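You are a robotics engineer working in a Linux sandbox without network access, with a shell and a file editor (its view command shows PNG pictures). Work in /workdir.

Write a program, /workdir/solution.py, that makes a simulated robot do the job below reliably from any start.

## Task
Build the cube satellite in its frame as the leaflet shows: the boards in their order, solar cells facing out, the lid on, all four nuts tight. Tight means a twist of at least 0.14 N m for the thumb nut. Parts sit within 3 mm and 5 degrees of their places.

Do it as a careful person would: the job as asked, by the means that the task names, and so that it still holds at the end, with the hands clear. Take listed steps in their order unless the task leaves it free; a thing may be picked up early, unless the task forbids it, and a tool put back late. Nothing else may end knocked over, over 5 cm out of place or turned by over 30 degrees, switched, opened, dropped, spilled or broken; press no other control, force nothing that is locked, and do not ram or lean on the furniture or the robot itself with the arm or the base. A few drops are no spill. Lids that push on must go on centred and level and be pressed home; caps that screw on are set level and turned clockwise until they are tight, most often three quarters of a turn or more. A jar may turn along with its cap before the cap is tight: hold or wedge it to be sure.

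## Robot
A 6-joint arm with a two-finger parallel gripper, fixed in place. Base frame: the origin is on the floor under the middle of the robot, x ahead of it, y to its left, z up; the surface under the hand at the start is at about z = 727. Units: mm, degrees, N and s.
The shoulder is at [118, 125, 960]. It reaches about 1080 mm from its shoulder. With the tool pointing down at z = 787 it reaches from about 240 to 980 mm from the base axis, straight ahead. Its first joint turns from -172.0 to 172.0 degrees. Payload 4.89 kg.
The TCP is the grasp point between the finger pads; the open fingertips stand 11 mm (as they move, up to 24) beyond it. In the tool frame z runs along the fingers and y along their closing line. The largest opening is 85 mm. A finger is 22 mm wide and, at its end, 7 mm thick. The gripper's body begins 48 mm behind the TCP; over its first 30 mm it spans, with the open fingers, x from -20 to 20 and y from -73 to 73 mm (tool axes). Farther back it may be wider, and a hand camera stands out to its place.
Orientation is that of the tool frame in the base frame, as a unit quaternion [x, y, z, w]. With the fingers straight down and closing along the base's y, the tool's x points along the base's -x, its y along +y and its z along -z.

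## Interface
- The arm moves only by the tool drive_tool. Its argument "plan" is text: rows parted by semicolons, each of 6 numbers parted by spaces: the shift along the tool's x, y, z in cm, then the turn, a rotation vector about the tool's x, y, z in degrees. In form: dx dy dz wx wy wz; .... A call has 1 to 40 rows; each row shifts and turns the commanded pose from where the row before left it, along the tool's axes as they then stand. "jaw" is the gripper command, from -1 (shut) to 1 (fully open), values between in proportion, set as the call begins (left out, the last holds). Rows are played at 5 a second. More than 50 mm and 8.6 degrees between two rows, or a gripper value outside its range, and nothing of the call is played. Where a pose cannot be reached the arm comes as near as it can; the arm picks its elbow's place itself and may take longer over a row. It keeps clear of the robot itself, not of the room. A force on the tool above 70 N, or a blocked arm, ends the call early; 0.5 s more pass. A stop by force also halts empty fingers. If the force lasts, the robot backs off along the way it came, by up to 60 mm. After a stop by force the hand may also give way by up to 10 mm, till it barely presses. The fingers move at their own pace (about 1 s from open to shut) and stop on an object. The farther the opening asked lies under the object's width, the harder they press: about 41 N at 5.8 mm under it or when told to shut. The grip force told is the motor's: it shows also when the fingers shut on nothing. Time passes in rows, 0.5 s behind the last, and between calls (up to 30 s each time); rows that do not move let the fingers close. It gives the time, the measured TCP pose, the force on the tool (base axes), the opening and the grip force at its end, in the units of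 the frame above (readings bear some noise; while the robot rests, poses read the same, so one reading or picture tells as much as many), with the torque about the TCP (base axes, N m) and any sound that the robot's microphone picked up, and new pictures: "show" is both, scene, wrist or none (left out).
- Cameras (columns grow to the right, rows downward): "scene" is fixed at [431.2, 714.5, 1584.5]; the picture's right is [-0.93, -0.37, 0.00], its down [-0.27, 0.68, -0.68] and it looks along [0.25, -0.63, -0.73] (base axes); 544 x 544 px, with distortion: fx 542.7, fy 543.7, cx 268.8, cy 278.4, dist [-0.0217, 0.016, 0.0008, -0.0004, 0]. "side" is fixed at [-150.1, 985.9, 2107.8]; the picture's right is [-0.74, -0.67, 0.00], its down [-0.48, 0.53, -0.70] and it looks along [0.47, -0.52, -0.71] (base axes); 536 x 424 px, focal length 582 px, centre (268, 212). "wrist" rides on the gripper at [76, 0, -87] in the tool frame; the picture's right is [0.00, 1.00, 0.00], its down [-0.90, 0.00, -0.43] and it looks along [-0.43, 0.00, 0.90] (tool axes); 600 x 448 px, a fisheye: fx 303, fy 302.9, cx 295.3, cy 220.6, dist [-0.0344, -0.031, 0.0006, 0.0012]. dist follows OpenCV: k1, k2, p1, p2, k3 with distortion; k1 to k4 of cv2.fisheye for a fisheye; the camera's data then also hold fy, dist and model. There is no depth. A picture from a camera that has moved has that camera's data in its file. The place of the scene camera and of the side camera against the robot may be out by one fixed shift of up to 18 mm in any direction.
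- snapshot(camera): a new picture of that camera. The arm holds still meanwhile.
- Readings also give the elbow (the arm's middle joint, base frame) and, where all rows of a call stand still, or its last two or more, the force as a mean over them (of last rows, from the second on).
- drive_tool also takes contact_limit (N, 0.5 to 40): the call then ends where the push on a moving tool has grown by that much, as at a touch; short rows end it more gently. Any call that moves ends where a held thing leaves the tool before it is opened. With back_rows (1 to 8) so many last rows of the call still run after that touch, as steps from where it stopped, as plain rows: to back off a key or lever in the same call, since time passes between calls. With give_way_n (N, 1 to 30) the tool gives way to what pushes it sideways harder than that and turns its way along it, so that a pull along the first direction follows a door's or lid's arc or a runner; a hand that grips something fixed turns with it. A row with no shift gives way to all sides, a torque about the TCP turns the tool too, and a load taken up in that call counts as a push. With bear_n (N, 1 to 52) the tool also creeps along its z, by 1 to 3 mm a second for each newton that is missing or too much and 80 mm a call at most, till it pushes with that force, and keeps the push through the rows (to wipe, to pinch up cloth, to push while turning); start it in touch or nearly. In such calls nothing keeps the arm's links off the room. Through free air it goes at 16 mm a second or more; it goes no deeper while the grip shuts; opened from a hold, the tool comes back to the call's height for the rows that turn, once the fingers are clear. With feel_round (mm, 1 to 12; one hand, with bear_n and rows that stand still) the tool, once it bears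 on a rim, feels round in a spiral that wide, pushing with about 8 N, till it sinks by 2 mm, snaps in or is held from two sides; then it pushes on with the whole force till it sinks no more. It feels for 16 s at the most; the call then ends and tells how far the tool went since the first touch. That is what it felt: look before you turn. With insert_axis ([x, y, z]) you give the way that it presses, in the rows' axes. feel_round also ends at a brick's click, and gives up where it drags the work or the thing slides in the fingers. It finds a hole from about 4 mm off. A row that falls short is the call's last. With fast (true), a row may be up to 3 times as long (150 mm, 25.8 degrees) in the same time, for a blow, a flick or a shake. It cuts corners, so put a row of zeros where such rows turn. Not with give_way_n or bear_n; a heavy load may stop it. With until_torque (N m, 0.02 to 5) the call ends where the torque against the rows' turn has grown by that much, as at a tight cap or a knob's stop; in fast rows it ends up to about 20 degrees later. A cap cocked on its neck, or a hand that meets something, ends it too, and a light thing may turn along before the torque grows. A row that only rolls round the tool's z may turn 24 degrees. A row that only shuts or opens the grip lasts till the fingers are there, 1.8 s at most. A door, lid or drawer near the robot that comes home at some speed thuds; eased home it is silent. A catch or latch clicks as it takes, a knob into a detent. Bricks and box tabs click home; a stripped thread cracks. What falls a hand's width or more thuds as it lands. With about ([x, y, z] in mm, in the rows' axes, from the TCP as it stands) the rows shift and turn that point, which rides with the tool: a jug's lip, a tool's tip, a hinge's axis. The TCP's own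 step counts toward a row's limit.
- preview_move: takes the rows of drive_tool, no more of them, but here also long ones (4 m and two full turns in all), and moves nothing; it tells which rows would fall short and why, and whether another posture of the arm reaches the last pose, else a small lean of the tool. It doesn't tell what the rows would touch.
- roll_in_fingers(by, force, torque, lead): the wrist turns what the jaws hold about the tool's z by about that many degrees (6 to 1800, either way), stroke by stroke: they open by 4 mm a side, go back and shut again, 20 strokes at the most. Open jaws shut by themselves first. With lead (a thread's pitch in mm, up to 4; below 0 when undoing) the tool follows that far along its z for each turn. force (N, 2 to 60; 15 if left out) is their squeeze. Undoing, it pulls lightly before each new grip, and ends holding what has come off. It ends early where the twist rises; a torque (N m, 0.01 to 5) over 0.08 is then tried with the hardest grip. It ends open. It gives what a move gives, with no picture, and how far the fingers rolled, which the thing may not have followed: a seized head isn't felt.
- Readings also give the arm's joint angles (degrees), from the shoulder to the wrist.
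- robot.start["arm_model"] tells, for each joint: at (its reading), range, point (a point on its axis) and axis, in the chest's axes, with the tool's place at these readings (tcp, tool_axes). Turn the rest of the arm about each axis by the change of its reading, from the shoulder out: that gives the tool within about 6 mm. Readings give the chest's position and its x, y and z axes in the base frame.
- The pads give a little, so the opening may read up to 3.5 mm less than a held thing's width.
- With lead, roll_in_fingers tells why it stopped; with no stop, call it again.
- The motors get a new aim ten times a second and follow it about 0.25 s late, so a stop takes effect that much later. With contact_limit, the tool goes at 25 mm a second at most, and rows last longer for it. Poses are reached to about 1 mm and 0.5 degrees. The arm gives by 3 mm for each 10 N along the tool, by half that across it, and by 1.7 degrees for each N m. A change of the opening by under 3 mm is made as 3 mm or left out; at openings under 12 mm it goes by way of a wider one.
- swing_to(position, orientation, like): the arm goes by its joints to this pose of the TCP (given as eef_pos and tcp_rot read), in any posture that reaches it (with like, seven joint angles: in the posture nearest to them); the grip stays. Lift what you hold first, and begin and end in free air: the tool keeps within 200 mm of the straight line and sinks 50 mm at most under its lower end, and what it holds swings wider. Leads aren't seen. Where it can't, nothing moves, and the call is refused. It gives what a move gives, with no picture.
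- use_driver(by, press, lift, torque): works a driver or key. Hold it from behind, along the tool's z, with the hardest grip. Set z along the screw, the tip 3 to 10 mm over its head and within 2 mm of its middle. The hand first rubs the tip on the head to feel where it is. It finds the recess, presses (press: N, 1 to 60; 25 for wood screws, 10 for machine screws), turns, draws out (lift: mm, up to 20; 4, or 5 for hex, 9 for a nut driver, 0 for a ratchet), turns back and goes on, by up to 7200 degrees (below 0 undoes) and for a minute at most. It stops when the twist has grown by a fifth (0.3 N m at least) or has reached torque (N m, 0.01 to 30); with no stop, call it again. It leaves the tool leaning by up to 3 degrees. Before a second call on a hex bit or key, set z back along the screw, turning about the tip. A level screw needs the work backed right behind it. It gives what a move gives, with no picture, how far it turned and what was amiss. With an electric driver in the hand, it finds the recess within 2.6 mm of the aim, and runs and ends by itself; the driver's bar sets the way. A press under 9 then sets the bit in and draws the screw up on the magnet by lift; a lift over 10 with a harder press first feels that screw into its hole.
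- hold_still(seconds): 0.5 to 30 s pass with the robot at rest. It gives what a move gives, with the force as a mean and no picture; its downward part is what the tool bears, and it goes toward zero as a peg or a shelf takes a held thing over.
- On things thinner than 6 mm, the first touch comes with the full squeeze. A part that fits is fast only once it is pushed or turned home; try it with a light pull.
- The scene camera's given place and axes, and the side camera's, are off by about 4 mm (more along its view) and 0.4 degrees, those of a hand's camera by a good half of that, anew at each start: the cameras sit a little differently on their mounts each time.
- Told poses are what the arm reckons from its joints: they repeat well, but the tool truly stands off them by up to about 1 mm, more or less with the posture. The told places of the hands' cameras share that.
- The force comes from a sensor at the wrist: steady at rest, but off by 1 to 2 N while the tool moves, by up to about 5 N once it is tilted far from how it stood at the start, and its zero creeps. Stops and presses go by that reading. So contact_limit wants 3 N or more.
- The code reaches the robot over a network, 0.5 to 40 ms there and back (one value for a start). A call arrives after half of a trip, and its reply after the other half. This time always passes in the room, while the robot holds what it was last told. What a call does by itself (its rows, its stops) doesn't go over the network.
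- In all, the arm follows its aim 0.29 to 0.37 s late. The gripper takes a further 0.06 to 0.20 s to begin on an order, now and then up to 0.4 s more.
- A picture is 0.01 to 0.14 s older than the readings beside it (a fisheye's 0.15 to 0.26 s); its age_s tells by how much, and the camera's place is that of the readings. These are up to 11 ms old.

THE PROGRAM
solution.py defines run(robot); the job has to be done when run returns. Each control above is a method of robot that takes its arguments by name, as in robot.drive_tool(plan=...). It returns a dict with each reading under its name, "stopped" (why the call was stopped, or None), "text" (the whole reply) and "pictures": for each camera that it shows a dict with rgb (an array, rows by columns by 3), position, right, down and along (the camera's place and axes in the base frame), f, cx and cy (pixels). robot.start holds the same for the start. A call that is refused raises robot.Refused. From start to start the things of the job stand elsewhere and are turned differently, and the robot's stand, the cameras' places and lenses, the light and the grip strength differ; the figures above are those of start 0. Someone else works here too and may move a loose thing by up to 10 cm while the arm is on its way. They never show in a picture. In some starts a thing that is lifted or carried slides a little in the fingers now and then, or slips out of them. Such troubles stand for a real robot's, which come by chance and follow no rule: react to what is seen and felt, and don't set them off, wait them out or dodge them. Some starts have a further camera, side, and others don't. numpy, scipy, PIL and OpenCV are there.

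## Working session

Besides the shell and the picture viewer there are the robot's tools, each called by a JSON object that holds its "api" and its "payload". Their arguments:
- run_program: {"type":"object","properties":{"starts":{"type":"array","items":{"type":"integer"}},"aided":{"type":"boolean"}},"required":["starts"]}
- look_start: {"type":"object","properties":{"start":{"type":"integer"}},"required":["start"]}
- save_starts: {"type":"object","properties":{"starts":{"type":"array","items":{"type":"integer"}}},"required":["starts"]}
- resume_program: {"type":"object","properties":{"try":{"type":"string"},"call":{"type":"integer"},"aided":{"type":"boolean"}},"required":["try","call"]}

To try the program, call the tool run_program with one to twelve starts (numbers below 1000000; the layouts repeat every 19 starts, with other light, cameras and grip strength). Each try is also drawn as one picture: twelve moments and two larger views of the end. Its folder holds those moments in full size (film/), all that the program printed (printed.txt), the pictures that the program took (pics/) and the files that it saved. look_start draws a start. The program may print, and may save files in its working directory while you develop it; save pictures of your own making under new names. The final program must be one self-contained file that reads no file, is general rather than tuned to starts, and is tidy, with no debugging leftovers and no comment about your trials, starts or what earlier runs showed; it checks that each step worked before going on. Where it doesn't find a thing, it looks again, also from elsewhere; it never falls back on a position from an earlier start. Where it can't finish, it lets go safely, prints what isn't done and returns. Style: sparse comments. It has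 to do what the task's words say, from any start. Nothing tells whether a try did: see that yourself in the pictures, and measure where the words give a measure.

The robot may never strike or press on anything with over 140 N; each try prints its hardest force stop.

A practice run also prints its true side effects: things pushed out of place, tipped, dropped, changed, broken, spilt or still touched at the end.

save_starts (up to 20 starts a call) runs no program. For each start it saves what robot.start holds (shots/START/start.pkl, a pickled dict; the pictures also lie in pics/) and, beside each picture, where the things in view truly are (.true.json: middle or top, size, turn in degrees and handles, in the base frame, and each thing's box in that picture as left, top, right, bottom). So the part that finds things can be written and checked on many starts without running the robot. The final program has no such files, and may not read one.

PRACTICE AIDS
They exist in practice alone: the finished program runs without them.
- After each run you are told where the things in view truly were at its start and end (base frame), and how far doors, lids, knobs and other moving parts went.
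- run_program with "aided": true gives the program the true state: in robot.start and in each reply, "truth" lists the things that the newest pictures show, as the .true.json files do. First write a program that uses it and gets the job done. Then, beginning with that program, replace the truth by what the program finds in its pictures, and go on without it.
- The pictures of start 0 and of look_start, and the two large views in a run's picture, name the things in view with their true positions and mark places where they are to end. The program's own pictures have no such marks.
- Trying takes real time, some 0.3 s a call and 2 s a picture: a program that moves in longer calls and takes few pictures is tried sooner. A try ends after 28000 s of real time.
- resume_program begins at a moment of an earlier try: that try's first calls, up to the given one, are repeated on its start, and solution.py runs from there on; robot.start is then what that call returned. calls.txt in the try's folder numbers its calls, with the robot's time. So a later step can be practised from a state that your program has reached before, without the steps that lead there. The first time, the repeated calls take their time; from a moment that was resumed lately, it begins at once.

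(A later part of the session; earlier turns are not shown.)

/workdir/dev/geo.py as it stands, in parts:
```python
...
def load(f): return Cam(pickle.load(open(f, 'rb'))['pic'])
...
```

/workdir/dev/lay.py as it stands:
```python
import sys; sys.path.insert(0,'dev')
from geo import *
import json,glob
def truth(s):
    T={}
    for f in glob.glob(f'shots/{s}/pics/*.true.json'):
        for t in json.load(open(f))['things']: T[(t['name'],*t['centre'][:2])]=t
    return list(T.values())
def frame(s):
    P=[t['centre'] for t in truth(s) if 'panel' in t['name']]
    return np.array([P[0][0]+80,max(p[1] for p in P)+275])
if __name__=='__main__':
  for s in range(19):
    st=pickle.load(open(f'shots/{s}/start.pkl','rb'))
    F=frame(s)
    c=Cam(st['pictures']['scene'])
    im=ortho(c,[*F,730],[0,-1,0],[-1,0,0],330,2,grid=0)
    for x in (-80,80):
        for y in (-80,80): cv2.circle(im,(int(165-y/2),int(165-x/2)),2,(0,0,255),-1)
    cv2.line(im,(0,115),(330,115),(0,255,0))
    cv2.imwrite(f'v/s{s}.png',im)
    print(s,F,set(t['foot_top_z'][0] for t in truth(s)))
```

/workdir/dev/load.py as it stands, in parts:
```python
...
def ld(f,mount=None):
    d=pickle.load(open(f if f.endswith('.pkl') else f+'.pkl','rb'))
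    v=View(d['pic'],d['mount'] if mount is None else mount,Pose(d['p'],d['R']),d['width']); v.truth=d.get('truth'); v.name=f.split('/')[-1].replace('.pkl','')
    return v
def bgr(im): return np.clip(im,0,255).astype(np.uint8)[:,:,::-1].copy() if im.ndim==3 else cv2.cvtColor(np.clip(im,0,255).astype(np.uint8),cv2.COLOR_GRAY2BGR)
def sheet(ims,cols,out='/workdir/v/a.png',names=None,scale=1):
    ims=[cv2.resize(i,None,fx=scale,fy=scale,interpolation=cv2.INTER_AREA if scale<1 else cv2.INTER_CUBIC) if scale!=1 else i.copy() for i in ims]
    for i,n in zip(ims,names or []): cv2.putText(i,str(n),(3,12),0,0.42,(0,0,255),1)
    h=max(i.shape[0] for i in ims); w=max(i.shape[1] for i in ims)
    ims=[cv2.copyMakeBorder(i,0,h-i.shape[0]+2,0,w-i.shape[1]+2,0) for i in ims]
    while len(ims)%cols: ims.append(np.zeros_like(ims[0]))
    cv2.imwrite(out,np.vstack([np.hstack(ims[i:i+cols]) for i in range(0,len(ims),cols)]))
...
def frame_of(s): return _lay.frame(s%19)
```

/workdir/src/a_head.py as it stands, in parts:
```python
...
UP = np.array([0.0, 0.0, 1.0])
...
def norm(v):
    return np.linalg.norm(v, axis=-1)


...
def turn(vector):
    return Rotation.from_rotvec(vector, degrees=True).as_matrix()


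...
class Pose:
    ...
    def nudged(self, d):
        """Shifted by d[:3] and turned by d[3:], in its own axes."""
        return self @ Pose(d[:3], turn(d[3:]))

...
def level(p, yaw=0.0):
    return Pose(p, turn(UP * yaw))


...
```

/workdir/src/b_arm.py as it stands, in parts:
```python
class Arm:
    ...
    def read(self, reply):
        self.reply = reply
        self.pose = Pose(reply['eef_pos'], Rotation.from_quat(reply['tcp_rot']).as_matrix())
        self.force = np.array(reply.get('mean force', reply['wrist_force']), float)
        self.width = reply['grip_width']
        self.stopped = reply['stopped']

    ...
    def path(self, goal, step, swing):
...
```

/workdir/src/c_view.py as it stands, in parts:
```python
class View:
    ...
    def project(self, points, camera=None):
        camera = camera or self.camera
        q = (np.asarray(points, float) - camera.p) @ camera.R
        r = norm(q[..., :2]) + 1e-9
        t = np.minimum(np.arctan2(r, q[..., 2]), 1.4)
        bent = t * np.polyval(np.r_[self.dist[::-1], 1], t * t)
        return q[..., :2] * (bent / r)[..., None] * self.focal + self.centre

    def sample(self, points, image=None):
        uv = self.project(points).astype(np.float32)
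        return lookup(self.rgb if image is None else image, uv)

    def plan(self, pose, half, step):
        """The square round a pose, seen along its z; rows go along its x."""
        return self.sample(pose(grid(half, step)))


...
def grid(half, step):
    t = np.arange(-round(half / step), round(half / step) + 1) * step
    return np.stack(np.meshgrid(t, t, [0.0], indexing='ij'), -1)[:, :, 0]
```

View /workdir/v/a.png

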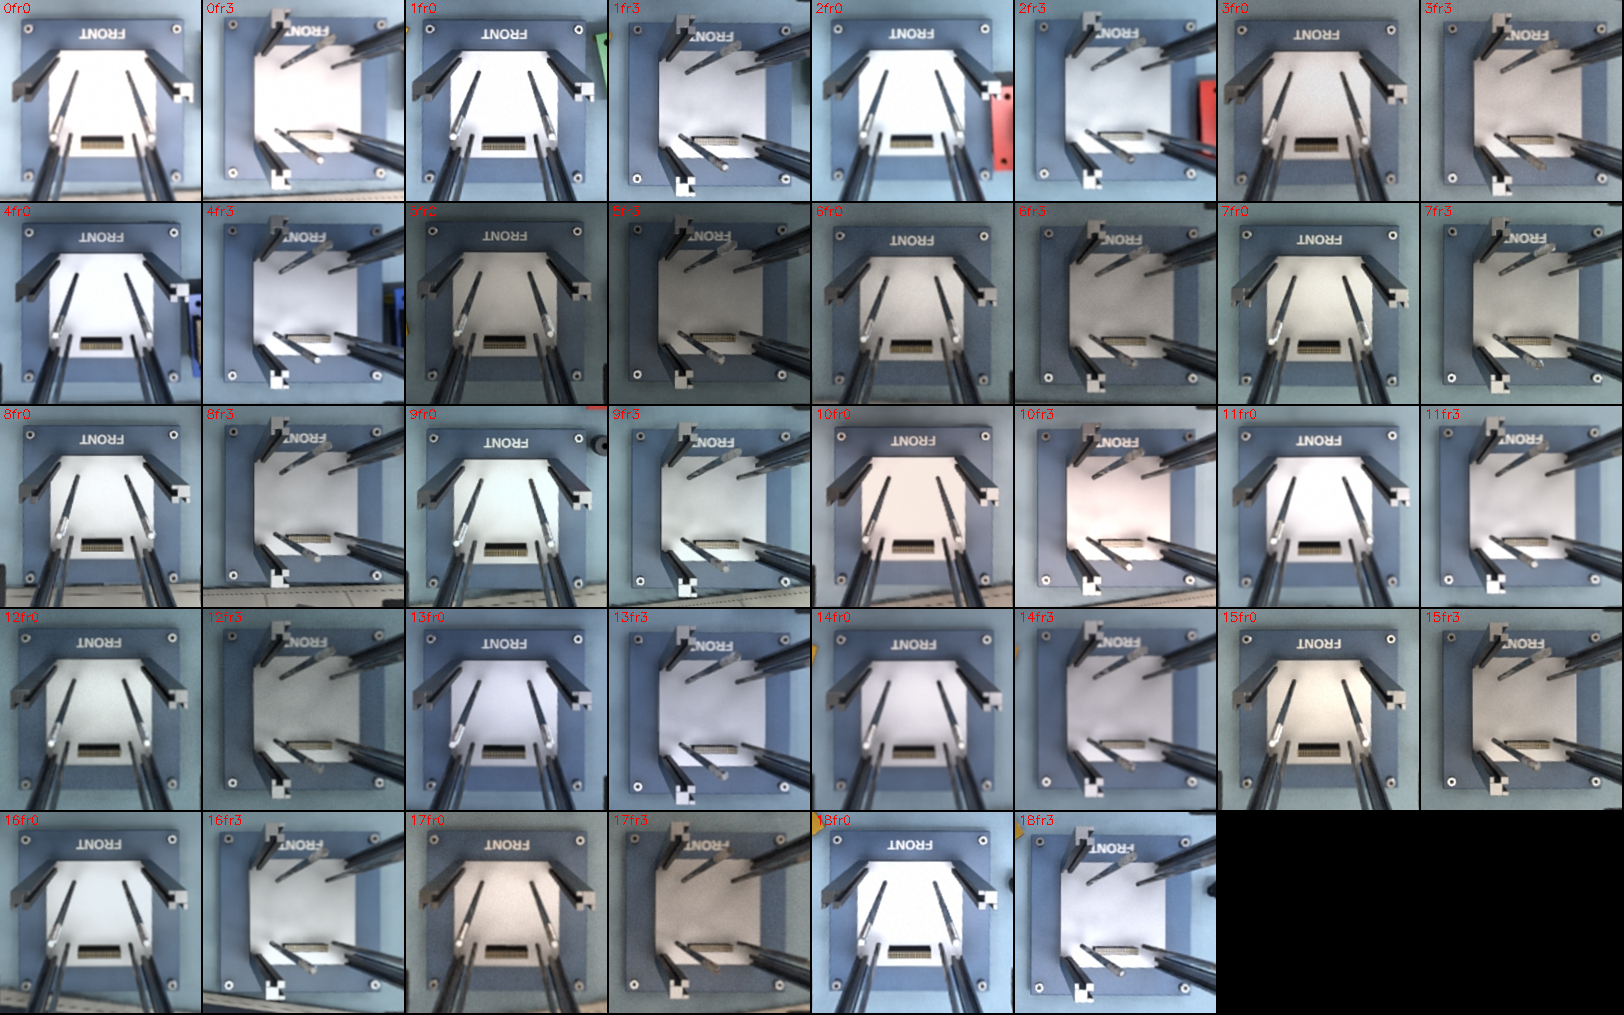

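```bash
cd /workdir; cat > src/d_frame.py <<'E'


# Frame axes: x from the FRONT side to the connector, z up from the table.
SCREWS = np.array([[x, y, 13.0] for x in (-71, 71) for y in (-71, 71)])
RODS = np.array([[30.0, 30, 0], [-30, -24, 0], [30, -30, 0], [-30, 24, 0]])


def peak(scores):
    """Highest value of a map and its place from the map's middle, between cells."""
    i, j = np.unravel_index(scores.argmax(), scores.shape)
    if not (0 < i < scores.shape[0] - 1 and 0 < j < scores.shape[1] - 1):
        return 0.0, np.zeros(2)
    lines = scores[i - 1:i + 2, j], scores[i, j - 1:j + 2]
    fine = [0.5 * (a - c) / (a - 2 * b + c - 1e-9) for a, b, c in lines]
    return scores[i, j], np.add([i, j], fine) - (np.array(scores.shape) - 1) / 2


def find_frame(view, table):
    """Rough pose of the frame: a bright floor on a dark plate that has writing on one side."""
    step = 2.5
    middle = level(view.camera.p * [1, 1, 0] + [100, 0, table + 11])
    picture = np.log(view.plan(middle, 360, step)[..., 0] + 8)
    best = 0, None
    for yaw in range(-45, 45, 3):
        size = np.abs(level([0, 0, 0], -yaw)(grid(95, step))).max(-1)
        pattern = np.where(size < 50, 1.0, np.where(size < 80, 0.0, 0.55)).astype(np.float32)
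        score, place = peak(cv2.matchTemplate(picture, pattern, cv2.TM_CCOEFF_NORMED))
        if score > best[0]:
            best = score, level(middle([*place * step, -11]), yaw)
    score, pose = best
    if score < 0.45:
        return None
    label = np.array([[x, y, 8.0] for x in range(-72, -58) for y in range(-22, 23)])
    sides = [pose.nudged([0, 0, 0, 0, 0, a]) for a in (0, 90, 180, 270)]
    return max(sides, key=lambda side: np.percentile(view.sample(side(label))[:, 0], 85))


def find_screw(view, place, reach):
    """The pixel of a screw head, a bright ring round a dark socket."""
    step = 0.25
    picture = view.plan(level(place), reach + 4, step)[..., 0]
    radius = norm(grid(4, step))
    pattern = cv2.GaussianBlur((radius > 1.8).astype(np.float32), (0, 0), 0.7 / step)
    scores = cv2.matchTemplate(picture, pattern, cv2.TM_CCOEFF_NORMED, mask=(radius < 3.2).astype(np.float32))
    score, shift = peak(np.nan_to_num(scores, posinf=0, neginf=0))
    return view.project(place + np.r_[shift * step, 0]) if score > 0.75 else None


def calibrate(views, frame):
    """Fits the frame's pose and the camera's seat on the hand to the screws seen in all views."""
    def unpack(x):
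        return frame.nudged([x[0], x[1], x[2], 0, 0, x[3]]), x[4:10]

    def errors(x):
        pose, mount = unpack(x)
        misses = [view.project(pose(screw), view.told.nudged(mount)) - pixel for view, screw, pixel in seen]
        return np.r_[np.ravel(misses), x[4:10] / [20, 20, 20, 2, 2, 2]]

    x = np.zeros(10)
    for reach, scale in ((9, 2.0), (3, 0.5), (1.5, 0.3)):
        pose, mount = unpack(x)
        seen = []
        for view in views:
            view.camera = view.told.nudged(mount)
            pixels = [find_screw(view, pose(screw), reach) for screw in SCREWS]
            seen += [(view, screw, pixel) for screw, pixel in zip(SCREWS, pixels) if pixel is not None]
        if len(seen) < 12:
            return None
        x = least_squares(errors, x, loss='cauchy', f_scale=scale).x
    misses = norm(errors(x)[:-6].reshape(-1, 2))
    calibrate.info = len(seen), np.median(misses), (misses < 0.6).sum()
    return unpack(x) if (misses < 0.6).sum() >= 14 else None
E
cat > dev/t1.py <<'E'
import sys; sys.path.insert(0,'/workdir/dev')
from load import *
import time
CAL={}
for s in range(19):
    F=frame_of(s); out=[]
    for n in ('sv2','sv5'):
        v=ld(f'ds/{s}/{n}'); t=time.time(); f=find_frame(v,727)
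        out.append(None if f is None else np.r_[f.p[:2]-F,f.yaw].round())
    f=find_frame(ld(f'ds/{s}/sv2'),727)
    V=[ld(f'ds/{s}/{n}') for n in ('fr0','fr1','fr2','fr3','fr4','fr5','ft0','ft1','ft2')]
    t=time.time(); r=calibrate(V,f)
    print(s,*out,r and (r[0].p-[*F,727],round(r[0].yaw,2),r[1]),np.array(calibrate.info),round(time.time()-t,1))
    CAL[s]=(r[0].p,r[0].yaw,r[1])
pickle.dump(CAL,open('dev/cal.pkl','wb'))
E
python3 dev/t1.py | sed 's/array//g; s/np.float64//g'
```

```text
0 [-2. -0.  3.] [-207. -106. -123.] (([-1.09,  1.05,  1.44]), (-0.24), ([ 0.13, -1.64,  3.56, -0.14, -0.2 ,  0.08])) [29.    0.15 28.  ] 0.4
1 [-1. -6.  3.] [ -8. -10. 180.] (([0.89, 0.72, 2.01]), (-0.19), ([ 1.78, -0.89,  4.28, -0.22,  0.27,  0.04])) [30.    0.12 30.  ] 0.4
2 [-1. -2. -3.] [-9. -6.  0.] (([-1.02, -0.32,  1.38]), (-0.21), ([ 0.86, -0.78,  1.53, -0.07, -0.09,  0.26])) [30.   0.2 30. ] 0.4
3 [ 1. -3. -3.] [-202. -128.  -96.] (([-0.56,  1.88,  1.8 ]), (0.54), ([ 0.34, -2.05,  4.54, -0.02,  0.76, -0.33])) [30.    0.18 30.  ] 0.4
4 [-1.  2.  3.] [-198. -115. -150.] (([0.04, 0.31, 1.77]), (-0.5), ([-0.01,  0.85, -1.55, -0.07, -0.12,  0.4 ])) [30.    0.17 29.  ] 0.4
5 [-2. -1.  3.] [-2. -2.  3.] (([-1.77, -1.36,  2.1 ]), (-0.28), ([ 1.27,  1.09, -2.16,  0.05, -0.21,  0.09])) [31.    0.21 31.  ] 0.5
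6 [ 3. -0.  3.] None (([0.25, 1.07, 1.65]), (0.15), ([ 1.43, -1.6 , -3.63, -0.01,  0.13, -0.24])) [31.    0.23 31.  ] 0.4
7 [0. 1. 0.] [-174.  118. -132.] (([1.38, 0.91, 2.45]), (-0.31), ([ 1.07, -0.75, -0.62, -0.15, -0.2 , -0.02])) [31.    0.14 31.  ] 0.4
8 [0. 1. 3.] [-223. -160.  -99.] (([-1.84,  0.24,  1.5 ]), (-0.23), ([-1.56,  1.06, -3.62,  0.04,  0.09,  0.21])) [31.    0.19 31.  ] 0.4
9 [ 2.  0. -3.] [ -94. -180. -111.] (([1.25, 0.67, 2.41]), (0.06), ([ 1.12, -0.25, -2.04, -0.01, -0.01, -0.19])) [30.    0.27 24.  ] 0.5
10 [ 0.  1. 87.] [-12.  -1. 180.] (([0.83, 1.81, 1.06]), (90.04), ([ 0.21,  1.14, -2.11, -0.04,  0.14,  0.04])) [31.    0.23 30.  ] 0.4
11 [ 0. -0.  3.] [-10.  -2.   0.] (([ 1.  , -0.71,  1.21]), (0.12), ([-2.05,  0.2 ,  1.79, -0.12,  0.14,  0.12])) [30.   0.2 30. ] 0.4
12 [-2. -2.  3.] [-188. -146. -168.] (([-1.45, -0.18,  1.81]), (0.09), ([ 0.75, -1.11,  1.06, -0.14,  0.11,  0.07])) [30.    0.16 30.  ] 0.4
13 [-0. -2.  3.] [-207.  -50.  -84.] (([1.1 , 0.61, 1.67]), (0.09), ([ 2.9 , -0.61,  2.21, -0.24, -0.02, -0.25])) [31.    0.14 31.  ] 0.4
14 [1. 1. 3.] [-8. -1.  0.] (([0.04, 0.8 , 1.37]), (-0.12), ([-0.42, -0.72,  0.09, -0.  , -0.06,  0.16])) [30.   0.2 30. ] 0.4
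15 [-182. -139. -165.] [-188. -139.  -78.] None [30.   0.2 30. ] 0.1Traceback (most recent call last):
  File "/workdir/dev/t1.py", line 14, in <module>
    CAL[s]=(r[0].p,r[0].yaw,r[1])
            ~^^^
TypeError: 'NoneType' object is not subscriptable
```

```bash
cd /workdir; python3 - <<'E'
import re
s=open('src/d_frame.py').read()
s=s.replace("picture = np.log(view.plan(middle, 360, step)[..., 0] + 8)","picture = np.log(view.plan(middle, 360, step).min(-1) + 8)")
s=s.replace("""        pattern = np.where(size < 50, 1.0, np.where(size < 80, 0.0, 0.55)).astype(np.float32)
        score, place = peak(cv2.matchTemplate(picture, pattern, cv2.TM_CCOEFF_NORMED))
""","""        floor, plate, mat = (cv2.filter2D(picture, -1, zone / zone.sum())
                             for zone in (size < 49, (size > 52) & (size < 79), (size > 82) & (size < 90)))
        score, place = peak(np.sqrt(np.maximum(floor - plate, 0) * np.maximum(mat - plate, 0)))
""")
s=s.replace("    if score < 0.45:\n","    find_frame.score=score\n    if score < 0.15:\n")
open('src/d_frame.py','w').write(s)
s=open('dev/t1.py').read()
s=s.replace("f.yaw].round())","f.yaw,find_frame.score*100].round())")
open('dev/t1.py','w').write(s)
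E
python3 dev/t1.py | sed 's/array//g; s/np.float64//g' | cut -c1-60
```

```text
Traceback (most recent call last):
  File "/workdir/dev/t1.py", line 13, in <module>
    print(s,*out,r and (r[0].p-[*F,727],round(r[0].yaw,2),r[1]),np.array(calibrate.info),round(time.time()-t,1))
                                                                         ^^^^^^^^^^^^^^
AttributeError: 'function' object has no attribute 'info'
```

```bash
cd /workdir; cat > src/c_view.py <<'E'


def tip_length(width):
    """How far the fingertips stand beyond the TCP at an opening."""
    return np.sqrt(57.5 ** 2 - (width / 2 - 5.5) ** 2) - 33


def hand_pieces(width):
    """The hand as convex pieces in the tool frame, each filled with points."""
    h, t = width / 2, tip_length(width)
    finger = [((-11, 11, h, h + 7, t), (-11, 11, h, h + 7, t - 8)),
              ((-11, 11, h, h + 13, t - 8), (-11, 11, h, h + 13, t - 38)),
              ((-14, 14, h, h + 31, t - 40), (-8, 8, 40, 70, -68 - 0.3 * width)),
              ((-20, 20, h, h + 15, t - 38), (-20, 20, 5, 25, -78))]
    mirrored = [[(x0, x1, -y1, -y0, z) for x0, x1, y0, y1, z in piece] for piece in finger]
    body = [((-20, 20, -25, 25, -48), (-20, 20, -42, 42, -103)),
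            ((-38, 38, -38, 38, -103), (-40, 40, -40, 40, -200)),
            ((-54, -34, -18, 18, -81), (-54, -34, -18, 18, -120)),
            ((62, 88, -14, 14, -85), (38, 100, -14, 14, -120))]
    return [np.array([(x, y, z) for x0, x1, y0, y1, z in np.linspace(*piece, 7)
                      for x in np.linspace(x0, x1, 4) for y in np.linspace(y0, y1, 4)])
            for piece in finger + mirrored + body]


def lookup(image, uv):
    flat = uv.reshape(-1, 2).astype(np.float32)
    padded = np.pad(flat, ((0, -len(flat) % 1024), (0, 0))).reshape(-1, 1024, 2)
    values = cv2.remap(image, padded, None, cv2.INTER_LINEAR)
    return values.reshape(-1, *image.shape[2:])[:len(flat)].reshape(uv.shape[:-1] + image.shape[2:])


def grid(half, step):
    t = np.arange(-round(half / step), round(half / step) + 1) * step
    return np.stack(np.meshgrid(t, t, [0.0], indexing='ij'), -1)[:, :, 0]


class View:
    """A picture of the hand camera, with the pose of the tool that took it."""

    def __init__(self, picture, mount, tool, width):
        self.picture, self.tool, self.width = picture, tool, width
        self.rgb = picture['rgb'].astype(np.float32)
        self.told = Pose(picture['position'], np.array([picture[k] for k in ('right', 'down', 'along')]).T)
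        self.camera = self.told.nudged(mount)
        self.focal = np.array([picture['f'], picture.get('fy', picture['f'])])
        self.centre = np.array([picture['cx'], picture['cy']])
        self.dist = np.array(picture['dist'], float)
        self.clear = self.unhidden(11 if np.any(mount) else 25)

    def unhidden(self, margin):
        """1 where a pixel shows the room, 0 on the hand and outside the lens."""
        mask = np.zeros(self.rgb.shape[:2], np.uint8)
        cv2.circle(mask, tuple(self.centre.astype(int)), int(0.97 * self.focal[0]), 1, -1)
        for piece in hand_pieces(self.width)[:9]:
            cv2.fillConvexPoly(mask, cv2.convexHull(self.project(self.tool(piece)).astype(np.int32)), 0)
        return cv2.erode(mask, np.ones((margin, margin)), borderValue=0).astype(np.float32)

    def project(self, points, camera=None):
        camera = camera or self.camera
        q = (np.asarray(points, float) - camera.p) @ camera.R
        r = norm(q[..., :2]) + 1e-9
        t = np.minimum(np.arctan2(r, q[..., 2]), 1.4)
        bent = t * np.polyval(np.r_[self.dist[::-1], 1], t * t)
        return q[..., :2] * (bent / r)[..., None] * self.focal + self.centre

    def sample(self, points):
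        return lookup(self.rgb, self.project(points))

    def sees(self, points):
        return lookup(self.clear, self.project(points)) > 0.5

    def plan(self, pose, half, step):
        """The square round a pose, seen along its z; rows go along its x."""
        return self.sample(pose(grid(half, step)))
E
python3 - <<'E'
s=open('/workdir/src/d_frame.py').read()
s=s.replace("    best = 0, None\n","    usable = ndimage.uniform_filter(view.sees(middle(grid(360, step))) * 1.0, int(180 / step)) > 0.95\n    best = 0, None\n")
s=s.replace("np.maximum(mat - plate, 0)))","np.maximum(mat - plate, 0)) * usable)")
open('/workdir/src/d_frame.py','w').write(s)
E
python3 dev/t1.py | sed 's/array//g; s/np.float64//g' | cut -c1-160;  python3 - <<'E'
import sys; sys.path.insert(0,'/workdir/dev')
from load import *
import geo
ims=[]
m=np.load('dev/cal0.npy')
for f in ('runs/009_start0/n0_pre','runs/009_start0/p0_pre','runs/007_start0/c_over','runs/004_start0/fr0'):
    d=pickle.load(open(f+'.pkl','rb')); o=d['o']; v=View(d['pic'],m,Pose(o['eef_pos'],Rotation.from_quat(o['tcp_rot']).as_matrix()),o['grip_width'])
    im=bgr(v.rgb); im[v.clear<.5,2]+=80; ims.append(im)
sheet(ims,2)
E
```

```text
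Traceback (most recent call last):
  File "/workdir/dev/t1.py", line 13, in <module>
    print(s,*out,r and (r[0].p-[*F,727],round(r[0].yaw,2),r[1]),np.array(calibrate.info),round(time.time()-t,1))
                                                                         ^^^^^^^^^^^^^^
AttributeError: 'function' object has no attribute 'info'
```

View /workdir/v/a.png

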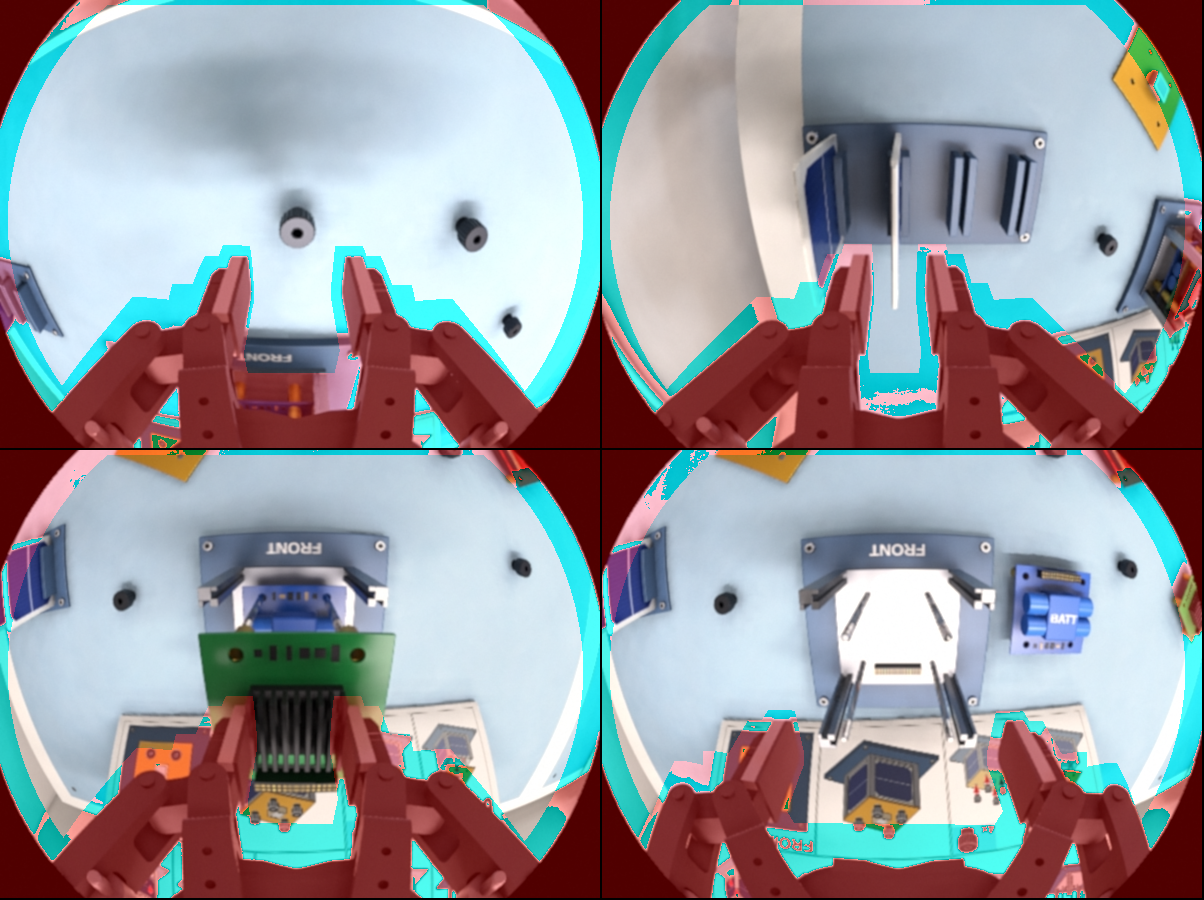

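```bash
cd /workdir; python3 - <<'E'
import sys; sys.path.insert(0,'/workdir/dev')
from load import *
for s in range(19):
    F=frame_of(s); out=[]
    for n in ('sv2','sv5'):
        v=ld(f'ds/{s}/{n}'); f=find_frame(v,727)
        out.append(np.r_[f.p[:2]-F,f.yaw,find_frame.score*100].round() if f else find_frame.score)
    print(s,*out)
E
```

```text
0 [ -41. -365.   90.   29.] [ -13.   -2. -177.   29.]
1 [-4. -7.  3. 33.] [-10.  -2. 177.  35.]
2 [-2. -3. -3. 43.] [-8.  3. -3. 31.]
3 [-0. -5.  3. 32.] [-7. -4.  3. 36.]
4 [-3.  5.  3. 38.] [-12.  -4. 180.  32.]
5 [-3. -2.  3. 40.] [-9. -1. -3. 33.]
6 [-154. -116.  174.   23.] [  67.  115. -165.   23.]
7 [-1.  0.  3. 38.] [ 117.   99. -162.   22.]
8 [ 0. -0.  3. 42.] [ 214. -141. -174.   31.]
9 [ 2.  0. -3. 35.] [203. -62. 171.  30.]
10 [-119. -217.  -87.   31.] [-173. -347.  -48.   41.]
11 [-2. -0.  3. 39.] [-11.   2. 177.  36.]
12 [-3. -2.  3. 44.] [-6. -1.  0. 36.]
13 [-2. -2. -3. 41.] [-7. -4.  0. 36.]
14 [-1.  1.  3. 38.] [-8.  2. -3. 35.]
15 [-4. -3.  3. 36.] [-18.  -2. -90.  36.]
16 [-3. -4.  3. 36.] [ -15.   -4. -177.   34.]
17 [-6.  1. -3. 34.] [-19.   1. -93.  34.]
18 [-7. -5.  0. 33.] [-15.  -6. 180.  40.]
```

```bash
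cd /workdir; cat >> dev/load.py <<'E'
def things(s): return _lay.truth(s%19)
E
python3 - <<'E'
import sys; sys.path.insert(0,'/workdir/dev')
from load import *
ims=[];nm=[]
for s in (0,1,3,5,6,8,10,12,14,17):
    for k,z in (('battery',751),('computer',751),('radio',751),('antenna',730)):
        t=[t for t in things(s) if t['name'].startswith(k)][0]
        for n in 'ab':
            v=ld(f'ds/{s}/{k}0_{n}'); ims.append(bgr(v.plan(level([*t['centre'][:2],z],t['yaw']+90),60,.75))); nm.append(f'{s}{n}')
sheet(ims,10,names=nm)
E
```

```text
(no output)
```

View /workdir/v/a.png

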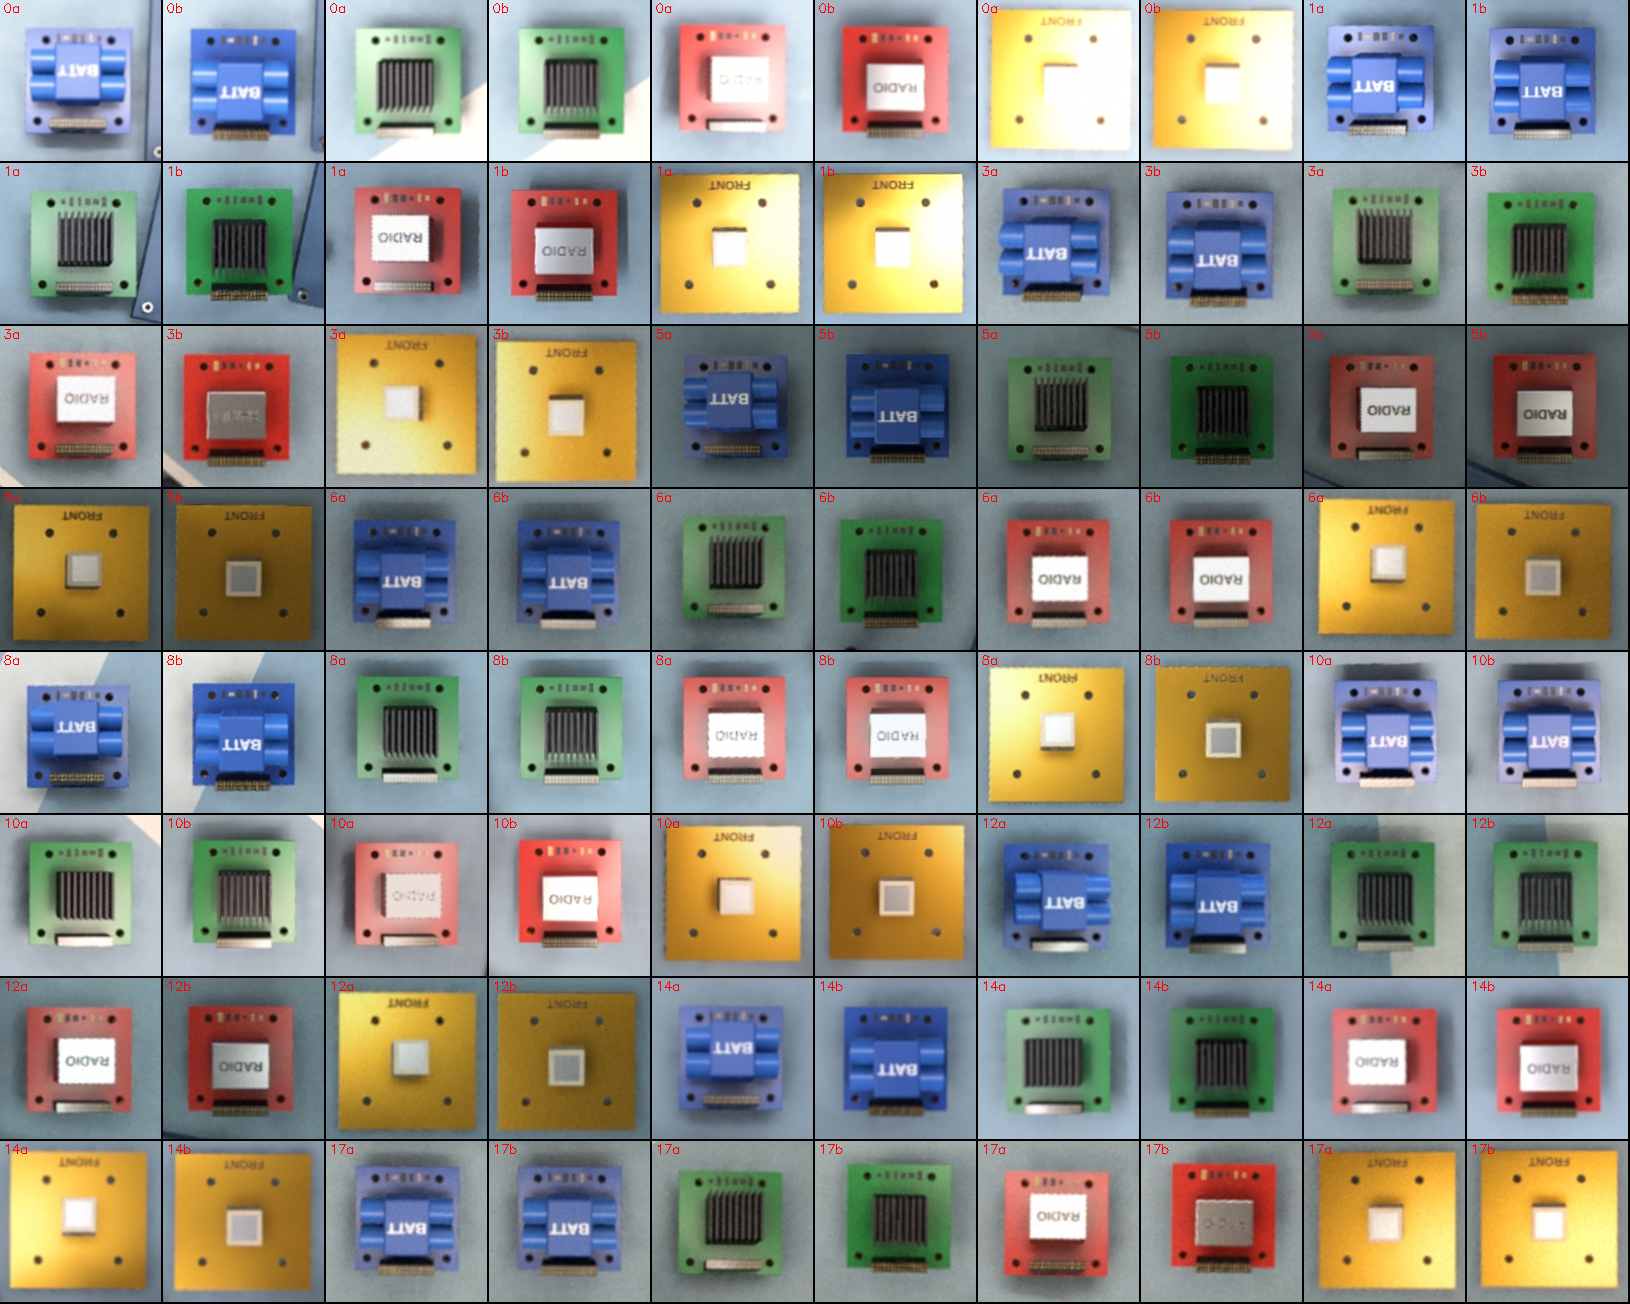

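```bash
cd /workdir; python3 - <<'E'
import sys; sys.path.insert(0,'/workdir/dev')
from load import *
ims=[];nm=[]
for s in range(0,19):
    for f in sorted(glob.glob(f'ds/{s}/thumb*_b.pkl'))[:1]+sorted(glob.glob(f'ds/{s}/thumb*_a.pkl'))[:2]:
        v=ld(f); t=min((t for t in v.truth if 'nut' in t['name']),key=lambda t:norm(np.array(t['centre'][:2])-v.tool.p[:2]))
        ims.append(bgr(v.plan(level([*t['centre'][:2],749]),24,.36))); nm.append(f'{s}{f[-5]}')
sheet(ims,12,names=nm)
E
```

```text
(no output)
```

View /workdir/v/a.png

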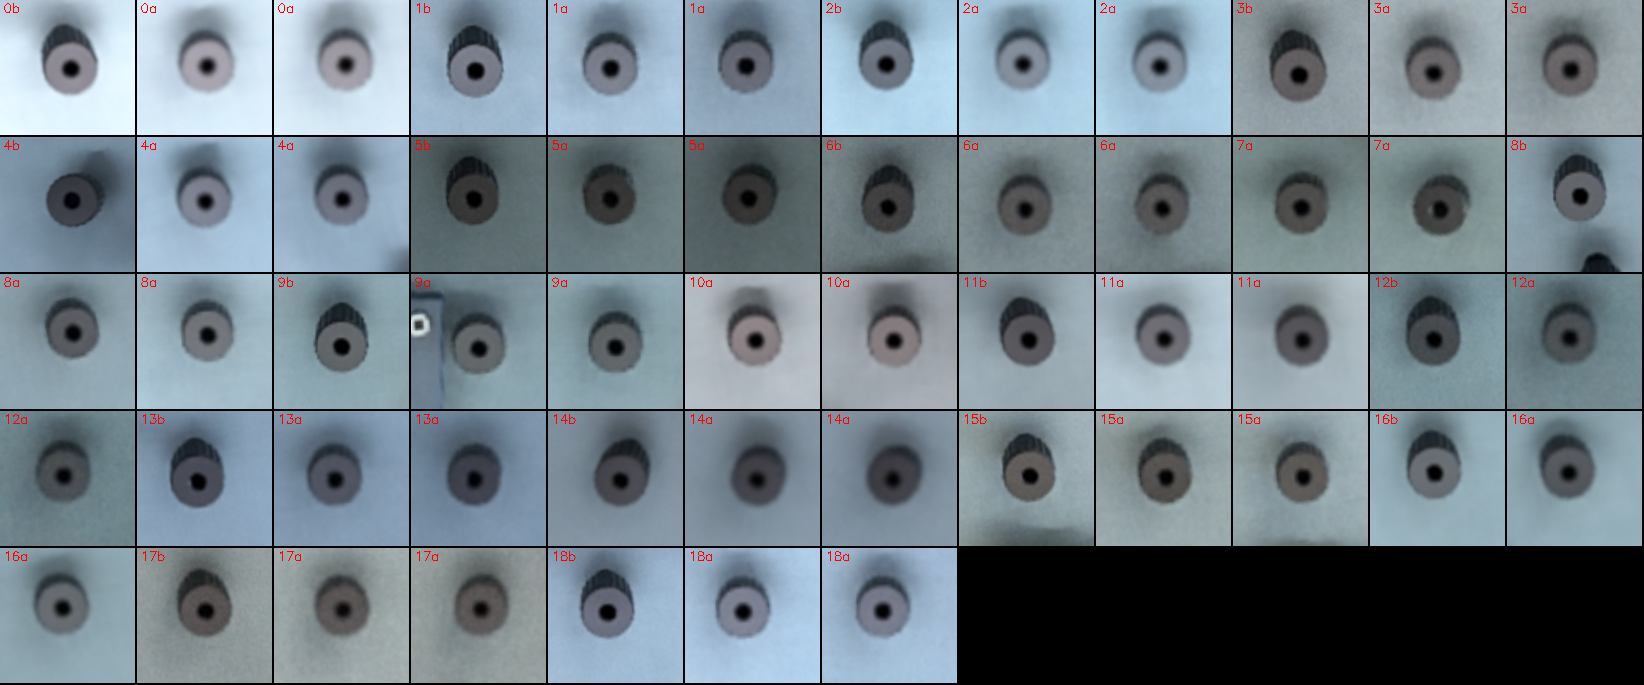

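```bash
cd /workdir; cat > src/d_fit.py <<'E'


def rectangle(half_x, half_y, z=0.0, count=9):
    """Points of an outline and their outward normals."""
    t = np.linspace(-0.88, 0.88, count)[:, None]
    normals = np.repeat([[1.0, 0, 0], [-1, 0, 0], [0, 1, 0], [0, -1, 0]], count, axis=0)
    points = (normals + np.tile(t, (4, 1)) * np.cross(UP, normals)) * [half_x, half_y, 0] + UP * z
    return points, normals


def joined(*outlines):
    return tuple(np.concatenate(part) for part in zip(*outlines))


def spread(pose, reach, step, yaws=(0,)):
    """Positions and rotations round a pose."""
    places = pose(grid(reach, step).reshape(-1, 3))
    turns = np.array([pose.R @ turn(UP * yaw) for yaw in yaws])
    return np.repeat(places, len(turns), axis=0), np.tile(turns, (len(places), 1, 1))


def best_outline(view, image, outline, poses, gap, contrast):
    """The pose at which the image is most clearly higher inside the outline than outside."""
    points, normals = outline
    sides = np.concatenate([points - gap * normals, points + gap * normals])
    pixels = view.project(np.einsum('nij,kj->nki', poses[1], sides) + poses[0][:, None])
    inner, outer = np.split(lookup(image, pixels), 2, axis=1)
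    seen = np.minimum(*np.split(lookup(view.clear, pixels), 2, axis=1))
    scores = (np.tanh((inner - outer) / contrast) * seen).sum(1) / np.maximum(seen.sum(1), 0.7 * len(points))
    i = scores.argmax()
    return scores[i], Pose(poses[0][i], poses[1][i])


def summits(values, size, count):
    """Cells of the highest local maxima of a map."""
    cells = np.argwhere((values == ndimage.maximum_filter(values, size)) & (values > 0))
    return [tuple(c) for c in sorted(cells, key=lambda c: -values[tuple(c)])[:count]]


def ring_mean(image, inner, outer, step):
    radius = norm(grid(outer, step))
    zone = ((radius >= inner) & (radius <= outer)).astype(np.float32)
    return cv2.filter2D(image.astype(np.float32), -1, zone / zone.sum())


def find_spot(view, pose, reach, radius, rim, dark=True):
    """The pixel of a round spot near a pose: a dark one, or any that differs from its surround."""
    step = 0.25
    if not view.sees(pose.p):
        return None
    picture = view.plan(pose, reach + rim, step)
    picture = -picture.mean(-1) if dark else norm(picture - np.median(picture, axis=(0, 1)))
    distance = norm(grid(rim, step))
    pattern = cv2.GaussianBlur((distance < radius).astype(np.float32), (0, 0), 0.7 / step)
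    scores = cv2.matchTemplate(picture, pattern, cv2.TM_CCOEFF_NORMED, mask=(distance < rim).astype(np.float32))
    scores = np.nan_to_num(scores, posinf=0, neginf=0)
    i, j = np.unravel_index(scores.argmax(), scores.shape)
    if scores[i, j] < 0.75 or not (0 < i < len(scores) - 1 and 0 < j < len(scores) - 1):
        return None
    fine = [0.5 * (a - c) / (a - 2 * b + c - 1e-9) for a, b, c in (scores[i - 1:i + 2, j], scores[i, j - 1:j + 2])]
    return view.project(pose(np.r_[(np.add([i, j], fine) - len(scores) // 2) * step, 0]))


def find_edges(view, pose, outline, reach):
    """Outline points with the pixel and the direction of the sharpest change across each."""
    points, normals = outline
    t = np.linspace(-reach - 1, reach + 1, 41)
    across = points[:, None] + t[:, None] * normals[:, None]
    along = np.cross(UP, normals)[:, None]
    colours = sum(view.sample(pose(across + a * along)) for a in (-1.5, -0.75, 0, 0.75, 1.5)) / 5
    change = norm(ndimage.gaussian_filter1d(colours, 0.5 / (t[1] - t[0]), axis=1, order=1)) / (t[1] - t[0])
    k = np.clip((change * (1 - 0.3 * np.abs(t / reach))).argmax(1), 1, len(t) - 2)
    a, b, c = (change[np.arange(len(k)), k + d] for d in (-1, 0, 1))
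    shift = t[k] + (t[1] - t[0]) * np.clip(0.5 * (a - c) / (a - 2 * b + c - 1e-9), -1, 1)
    found = points + shift[:, None] * normals
    pixels = view.project(pose(found))
    direction = view.project(pose(found + along[:, 0])) - pixels
    direction = direction[:, ::-1] * [1, -1] / norm(direction)[:, None]
    good = (b > 4) & (np.abs(shift) < reach) & view.sees(pose(points))
    return points[good], pixels[good], direction[good]


def refine(view, pose, outline, holes, freedom, reaches, dark=True):
    """Fits a pose to edges and holes. Gives it with the share of edges and the number of holes that agree."""
    def errors(x):
        moved = pose.nudged(x * freedom)
        misses = view.project(moved(spots)) - centres
        return np.r_[((view.project(moved(points)) - pixels) * direction).sum(1) / 0.6, misses.ravel() / 0.25, x]

    x = np.zeros(6)
    for reach in reaches:
        moved = pose.nudged(x * freedom)
        points, pixels, direction = find_edges(view, moved, outline, reach)
        found = [find_spot(view, moved @ Pose(hole), reach, 3.0, 4.8, dark) for hole in holes]
        spots = np.reshape([h for h, f in zip(holes, found) if f is not None], (-1, 3))
        centres = np.reshape([f for f in found if f is not None], (-1, 2))
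        x = least_squares(errors, x, loss='soft_l1' if reach > 2 else 'cauchy', f_scale=1.5).x
    left = errors(x)
    share = (np.abs(left[:len(points)]) < 2).sum() / max(1, view.sees(moved(outline[0])).sum())
    return pose.nudged(x * freedom), share, (norm(left[len(points):-6].reshape(-1, 2)) < 5).sum()
E
cat > src/e_frame.py <<'E'


# Frame axes: x from the FRONT side to the connector, z up from the table.
SCREWS = np.array([[x, y, 14.0] for x in (-71, 71) for y in (-71, 71)])
RODS = np.array([[30.0, 30, 0], [-30, -24, 0], [30, -30, 0], [-30, 24, 0]])


def table_below(view, z, step):
    return level(view.camera.p * [1, 1, 0] + UP * z)(grid(1.2 * (view.camera.p[2] - z), step))


def find_frame(view, table):
    """Rough pose of the frame: a pale floor on a dark plate that has writing on one side."""
    pale = np.log(view.rgb.min(-1) + 8)
    places = table_below(view, table + 12, 4)
    below = lookup(pale, view.project(places))
    floor, plate, mat = (ring_mean(below, a, b, 4) for a, b in ((0, 45), (62, 80), (110, 125)))
    likeness = np.minimum(floor - plate, 2 * (mat - plate)) * (ring_mean(view.sees(places), 0, 80, 4) > 0.9)
    points, normals = rectangle(80, 80, 8)
    outline = joined(rectangle(50.5, 50.5, 16), (points, -normals))
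    tries = [best_outline(view, pale, outline, spread(level([*places[cell][:2], table]), 20, 4, range(-45, 45, 5)), 4, 0.12)
             for cell in summits(likeness, 15, 5)]
    score, pose = max(tries, key=lambda t: t[0], default=(0, None))
    find_frame.score = score, sorted(t[0] for t in tries)[-2]
    if score < 0.6:
        return None
    pose = best_outline(view, pale, outline, spread(pose, 4, 1, range(-4, 5)), 2, 0.2)[1]
    label = np.array([[x, y, 8.0] for x in range(-72, -58) for y in range(-22, 23)])
    sides = [pose.nudged([0, 0, 0, 0, 0, a]) for a in (0, 90, 180, 270)]
    return max(sides, key=lambda side: np.percentile(view.sample(side(label))[:, 0], 85))


def calibrate(views, frame):
    """Fits the frame's pose and the camera's seat on the hand to the screws seen in all views."""
    def unpack(x):
        return frame.nudged([x[0], x[1], x[2], 0, 0, x[3]]), x[4:]

    def errors(x):
        pose, mount = unpack(x)
        misses = [view.project(pose(screw), view.told.nudged(mount)) - pixel for view, screw, pixel in seen]
        return np.r_[np.ravel(misses), mount / [12, 12, 12, 1, 1, 1]]

    x = np.zeros(10)
    for reach, scale in ((9, 2.0), (3, 0.5), (1.5, 0.4)):
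        pose, mount = unpack(x)
        seen = []
        for view in views:
            view.camera = view.told.nudged(mount)
            pixels = [find_spot(view, pose @ Pose(screw), reach, 1.8, 3.2) for screw in SCREWS]
            seen += [(view, screw, pixel) for screw, pixel in zip(SCREWS, pixels) if pixel is not None]
        if len(seen) < 12:
            return None
        x = least_squares(errors, x, loss='cauchy', f_scale=scale).x
    misses = norm(errors(x)[:-6].reshape(-1, 2))
    calibrate.info = len(seen), np.median(misses), (misses < 0.6).sum()
    return unpack(x) if (misses < 0.8).sum() >= 14 else None
E
rm src/d_frame.py; sed -i 's/f.yaw,find_frame.score\*100\]/f.yaw,np.array(find_frame.score)*100]/' dev/t1.py; python3 dev/t1.py | sed 's/array//g; s/np.float64//g' | cut -c1-190
```

```text
Traceback (most recent call last):
  File "/workdir/dev/t1.py", line 12, in <module>
    t=time.time(); r=calibrate(V,f)
                     ~~~~~~~~~^^^^^
  File "SRC", line 419, in calibrate
  File "SRC", line 410, in unpack
AttributeError: 'NoneType' object has no attribute 'nudged'
```

```bash
cd /workdir; python3 - <<'E'
import sys; sys.path.insert(0,'/workdir/dev')
from load import *
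import time
for s in range(19):
    F=frame_of(s); out=[]
    for n in ('sv2','sv5','fr5'):
        v=ld(f'ds/{s}/{n}'); t=time.time(); f=find_frame(v,727)
        out.append((np.r_[f.p[:2]-F,f.yaw].round() if f else None,np.array(find_frame.score)))
    print(s,*[f'{a}{b}' for a,b in out],round(time.time()-t,1))
E
```

```text
0 None[0.58 0.36] None[0.49 0.32] [-2.  2.  0.][0.62 0.41] 0.3
1 None[0.57 0.37] None[0.53 0.4 ] [-1. -3.  0.][0.63 0.36] 0.3
2 [-2. -2.  1.][0.79 0.36] None[0.47 0.43] [-1. -1.  0.][0.72 0.38] 0.3
3 [ 2. -4.  7.][0.61 0.36] None[0.49 0.29] [-0. -2.  0.][0.81 0.32] 0.3
4 [-2.  2.  0.][0.62 0.34] None[0.54 0.52] [0. 0. 0.][0.64 0.34] 0.3
5 [-2. -1.  0.][0.77 0.47] None[0.59 0.44] [-0. -2.  0.][0.73 0.37] 0.3
6 [ 0. -0.  0.][0.76 0.31] [-3. -1. -1.][0.61 0.4 ] [ 3. -2.  0.][0.73 0.36] 0.3
7 [-0.  1.  0.][0.75 0.28] [-1.  1.  0.][0.67 0.37] [1. 1. 0.][0.77 0.31] 0.3
8 [ 0. -1.  1.][0.68 0.39] None[0.56 0.38] [-0.  0.  0.][0.72 0.43] 0.3
9 None[0.59 0.41] None[0.55 0.38] [15.  0.  0.][0.67 0.33] 0.3
10 None[0.56 0.37] None[0.5  0.38] [1. 1. 0.][0.7  0.37] 0.3
11 [-1.  0.  0.][0.7  0.35] None[0.54 0.4 ] [0. 0. 0.][0.75 0.48] 0.3
12 [-1. -2.  0.][0.83 0.34] [  3.  -1. -10.][0.62 0.4 ] [-2. -2.  0.][0.75 0.36] 0.3
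13 [-1. -2.  0.][0.73 0.33] [-2. -4.  0.][0.61 0.53] [-1. -2.  0.][0.78 0.37] 0.3
14 [-0.  2.  0.][0.72 0.37] [-2.  3.  0.][0.67 0.44] [-1.  2.  0.][0.76 0.41] 0.3
15 [-3. -1.  0.][0.64 0.37] None[0.52 0.3 ] [ 1. -0.  0.][0.79 0.29] 0.3
16 [-5. -2.  0.][0.61 0.4 ] None[0.43 0.41] [-4. -2. -1.][0.67 0.38] 0.3
17 [-5.  1.  0.][0.67 0.43] [-8.  2. -1.][0.61 0.33] [-2.  1.  0.][0.8  0.39] 0.3
18 None[0.56 0.43] None[0.53 0.25] [-1. -3.  0.][0.74 0.36] 0.3
```

```bash
cd /workdir; python3 - <<'E'
import sys; sys.path.insert(0,'/workdir/dev')
from load import *
ims=[]
for s,n in ((9,'fr5'),(9,'sv2'),(0,'sv2'),(16,'sv5')):
    F=frame_of(s); v=ld(f'ds/{s}/{n}')
    pale=np.log(v.rgb.min(-1)+8)
    points, normals = rectangle(80, 80, 8)
    outline = joined(rectangle(50.5, 50.5, 16), (points, -normals))
    sc,p=best_outline(v,pale,outline,spread(level([*F,727]),20,2,range(-10,10,2)),4,.12); print(sc,p.p[:2]-F,p.yaw)
    c=v.project(p.p).astype(int); im=cv2.resize(bgr(v.rgb),None,fx=2.5,fy=2.5,interpolation=cv2.INTER_CUBIC)
    a=lookup(pale,v.project(p(outline[0]-4*outline[1])))-lookup(pale,v.project(p(outline[0]+4*outline[1])))
    for q,d in zip(v.project(p(outline[0])),a): cv2.circle(im,tuple(((q+.5)*2.5).astype(int)),2,(0,255,0) if d>.1 else (0,0,255),-1)
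    x,y=(c*2.5).astype(int); ims.append(im[max(0,y-200):y+200,max(0,x-200):x+200])
sheet(ims,4)
E
```

```text
0.6897764 [-2. -2.] 0.0
0.6336703 [ 0. -2.] -2.0
0.60918546 [-4.  0.] 0.0
0.49272716 [-4. -6.] 4.0
```

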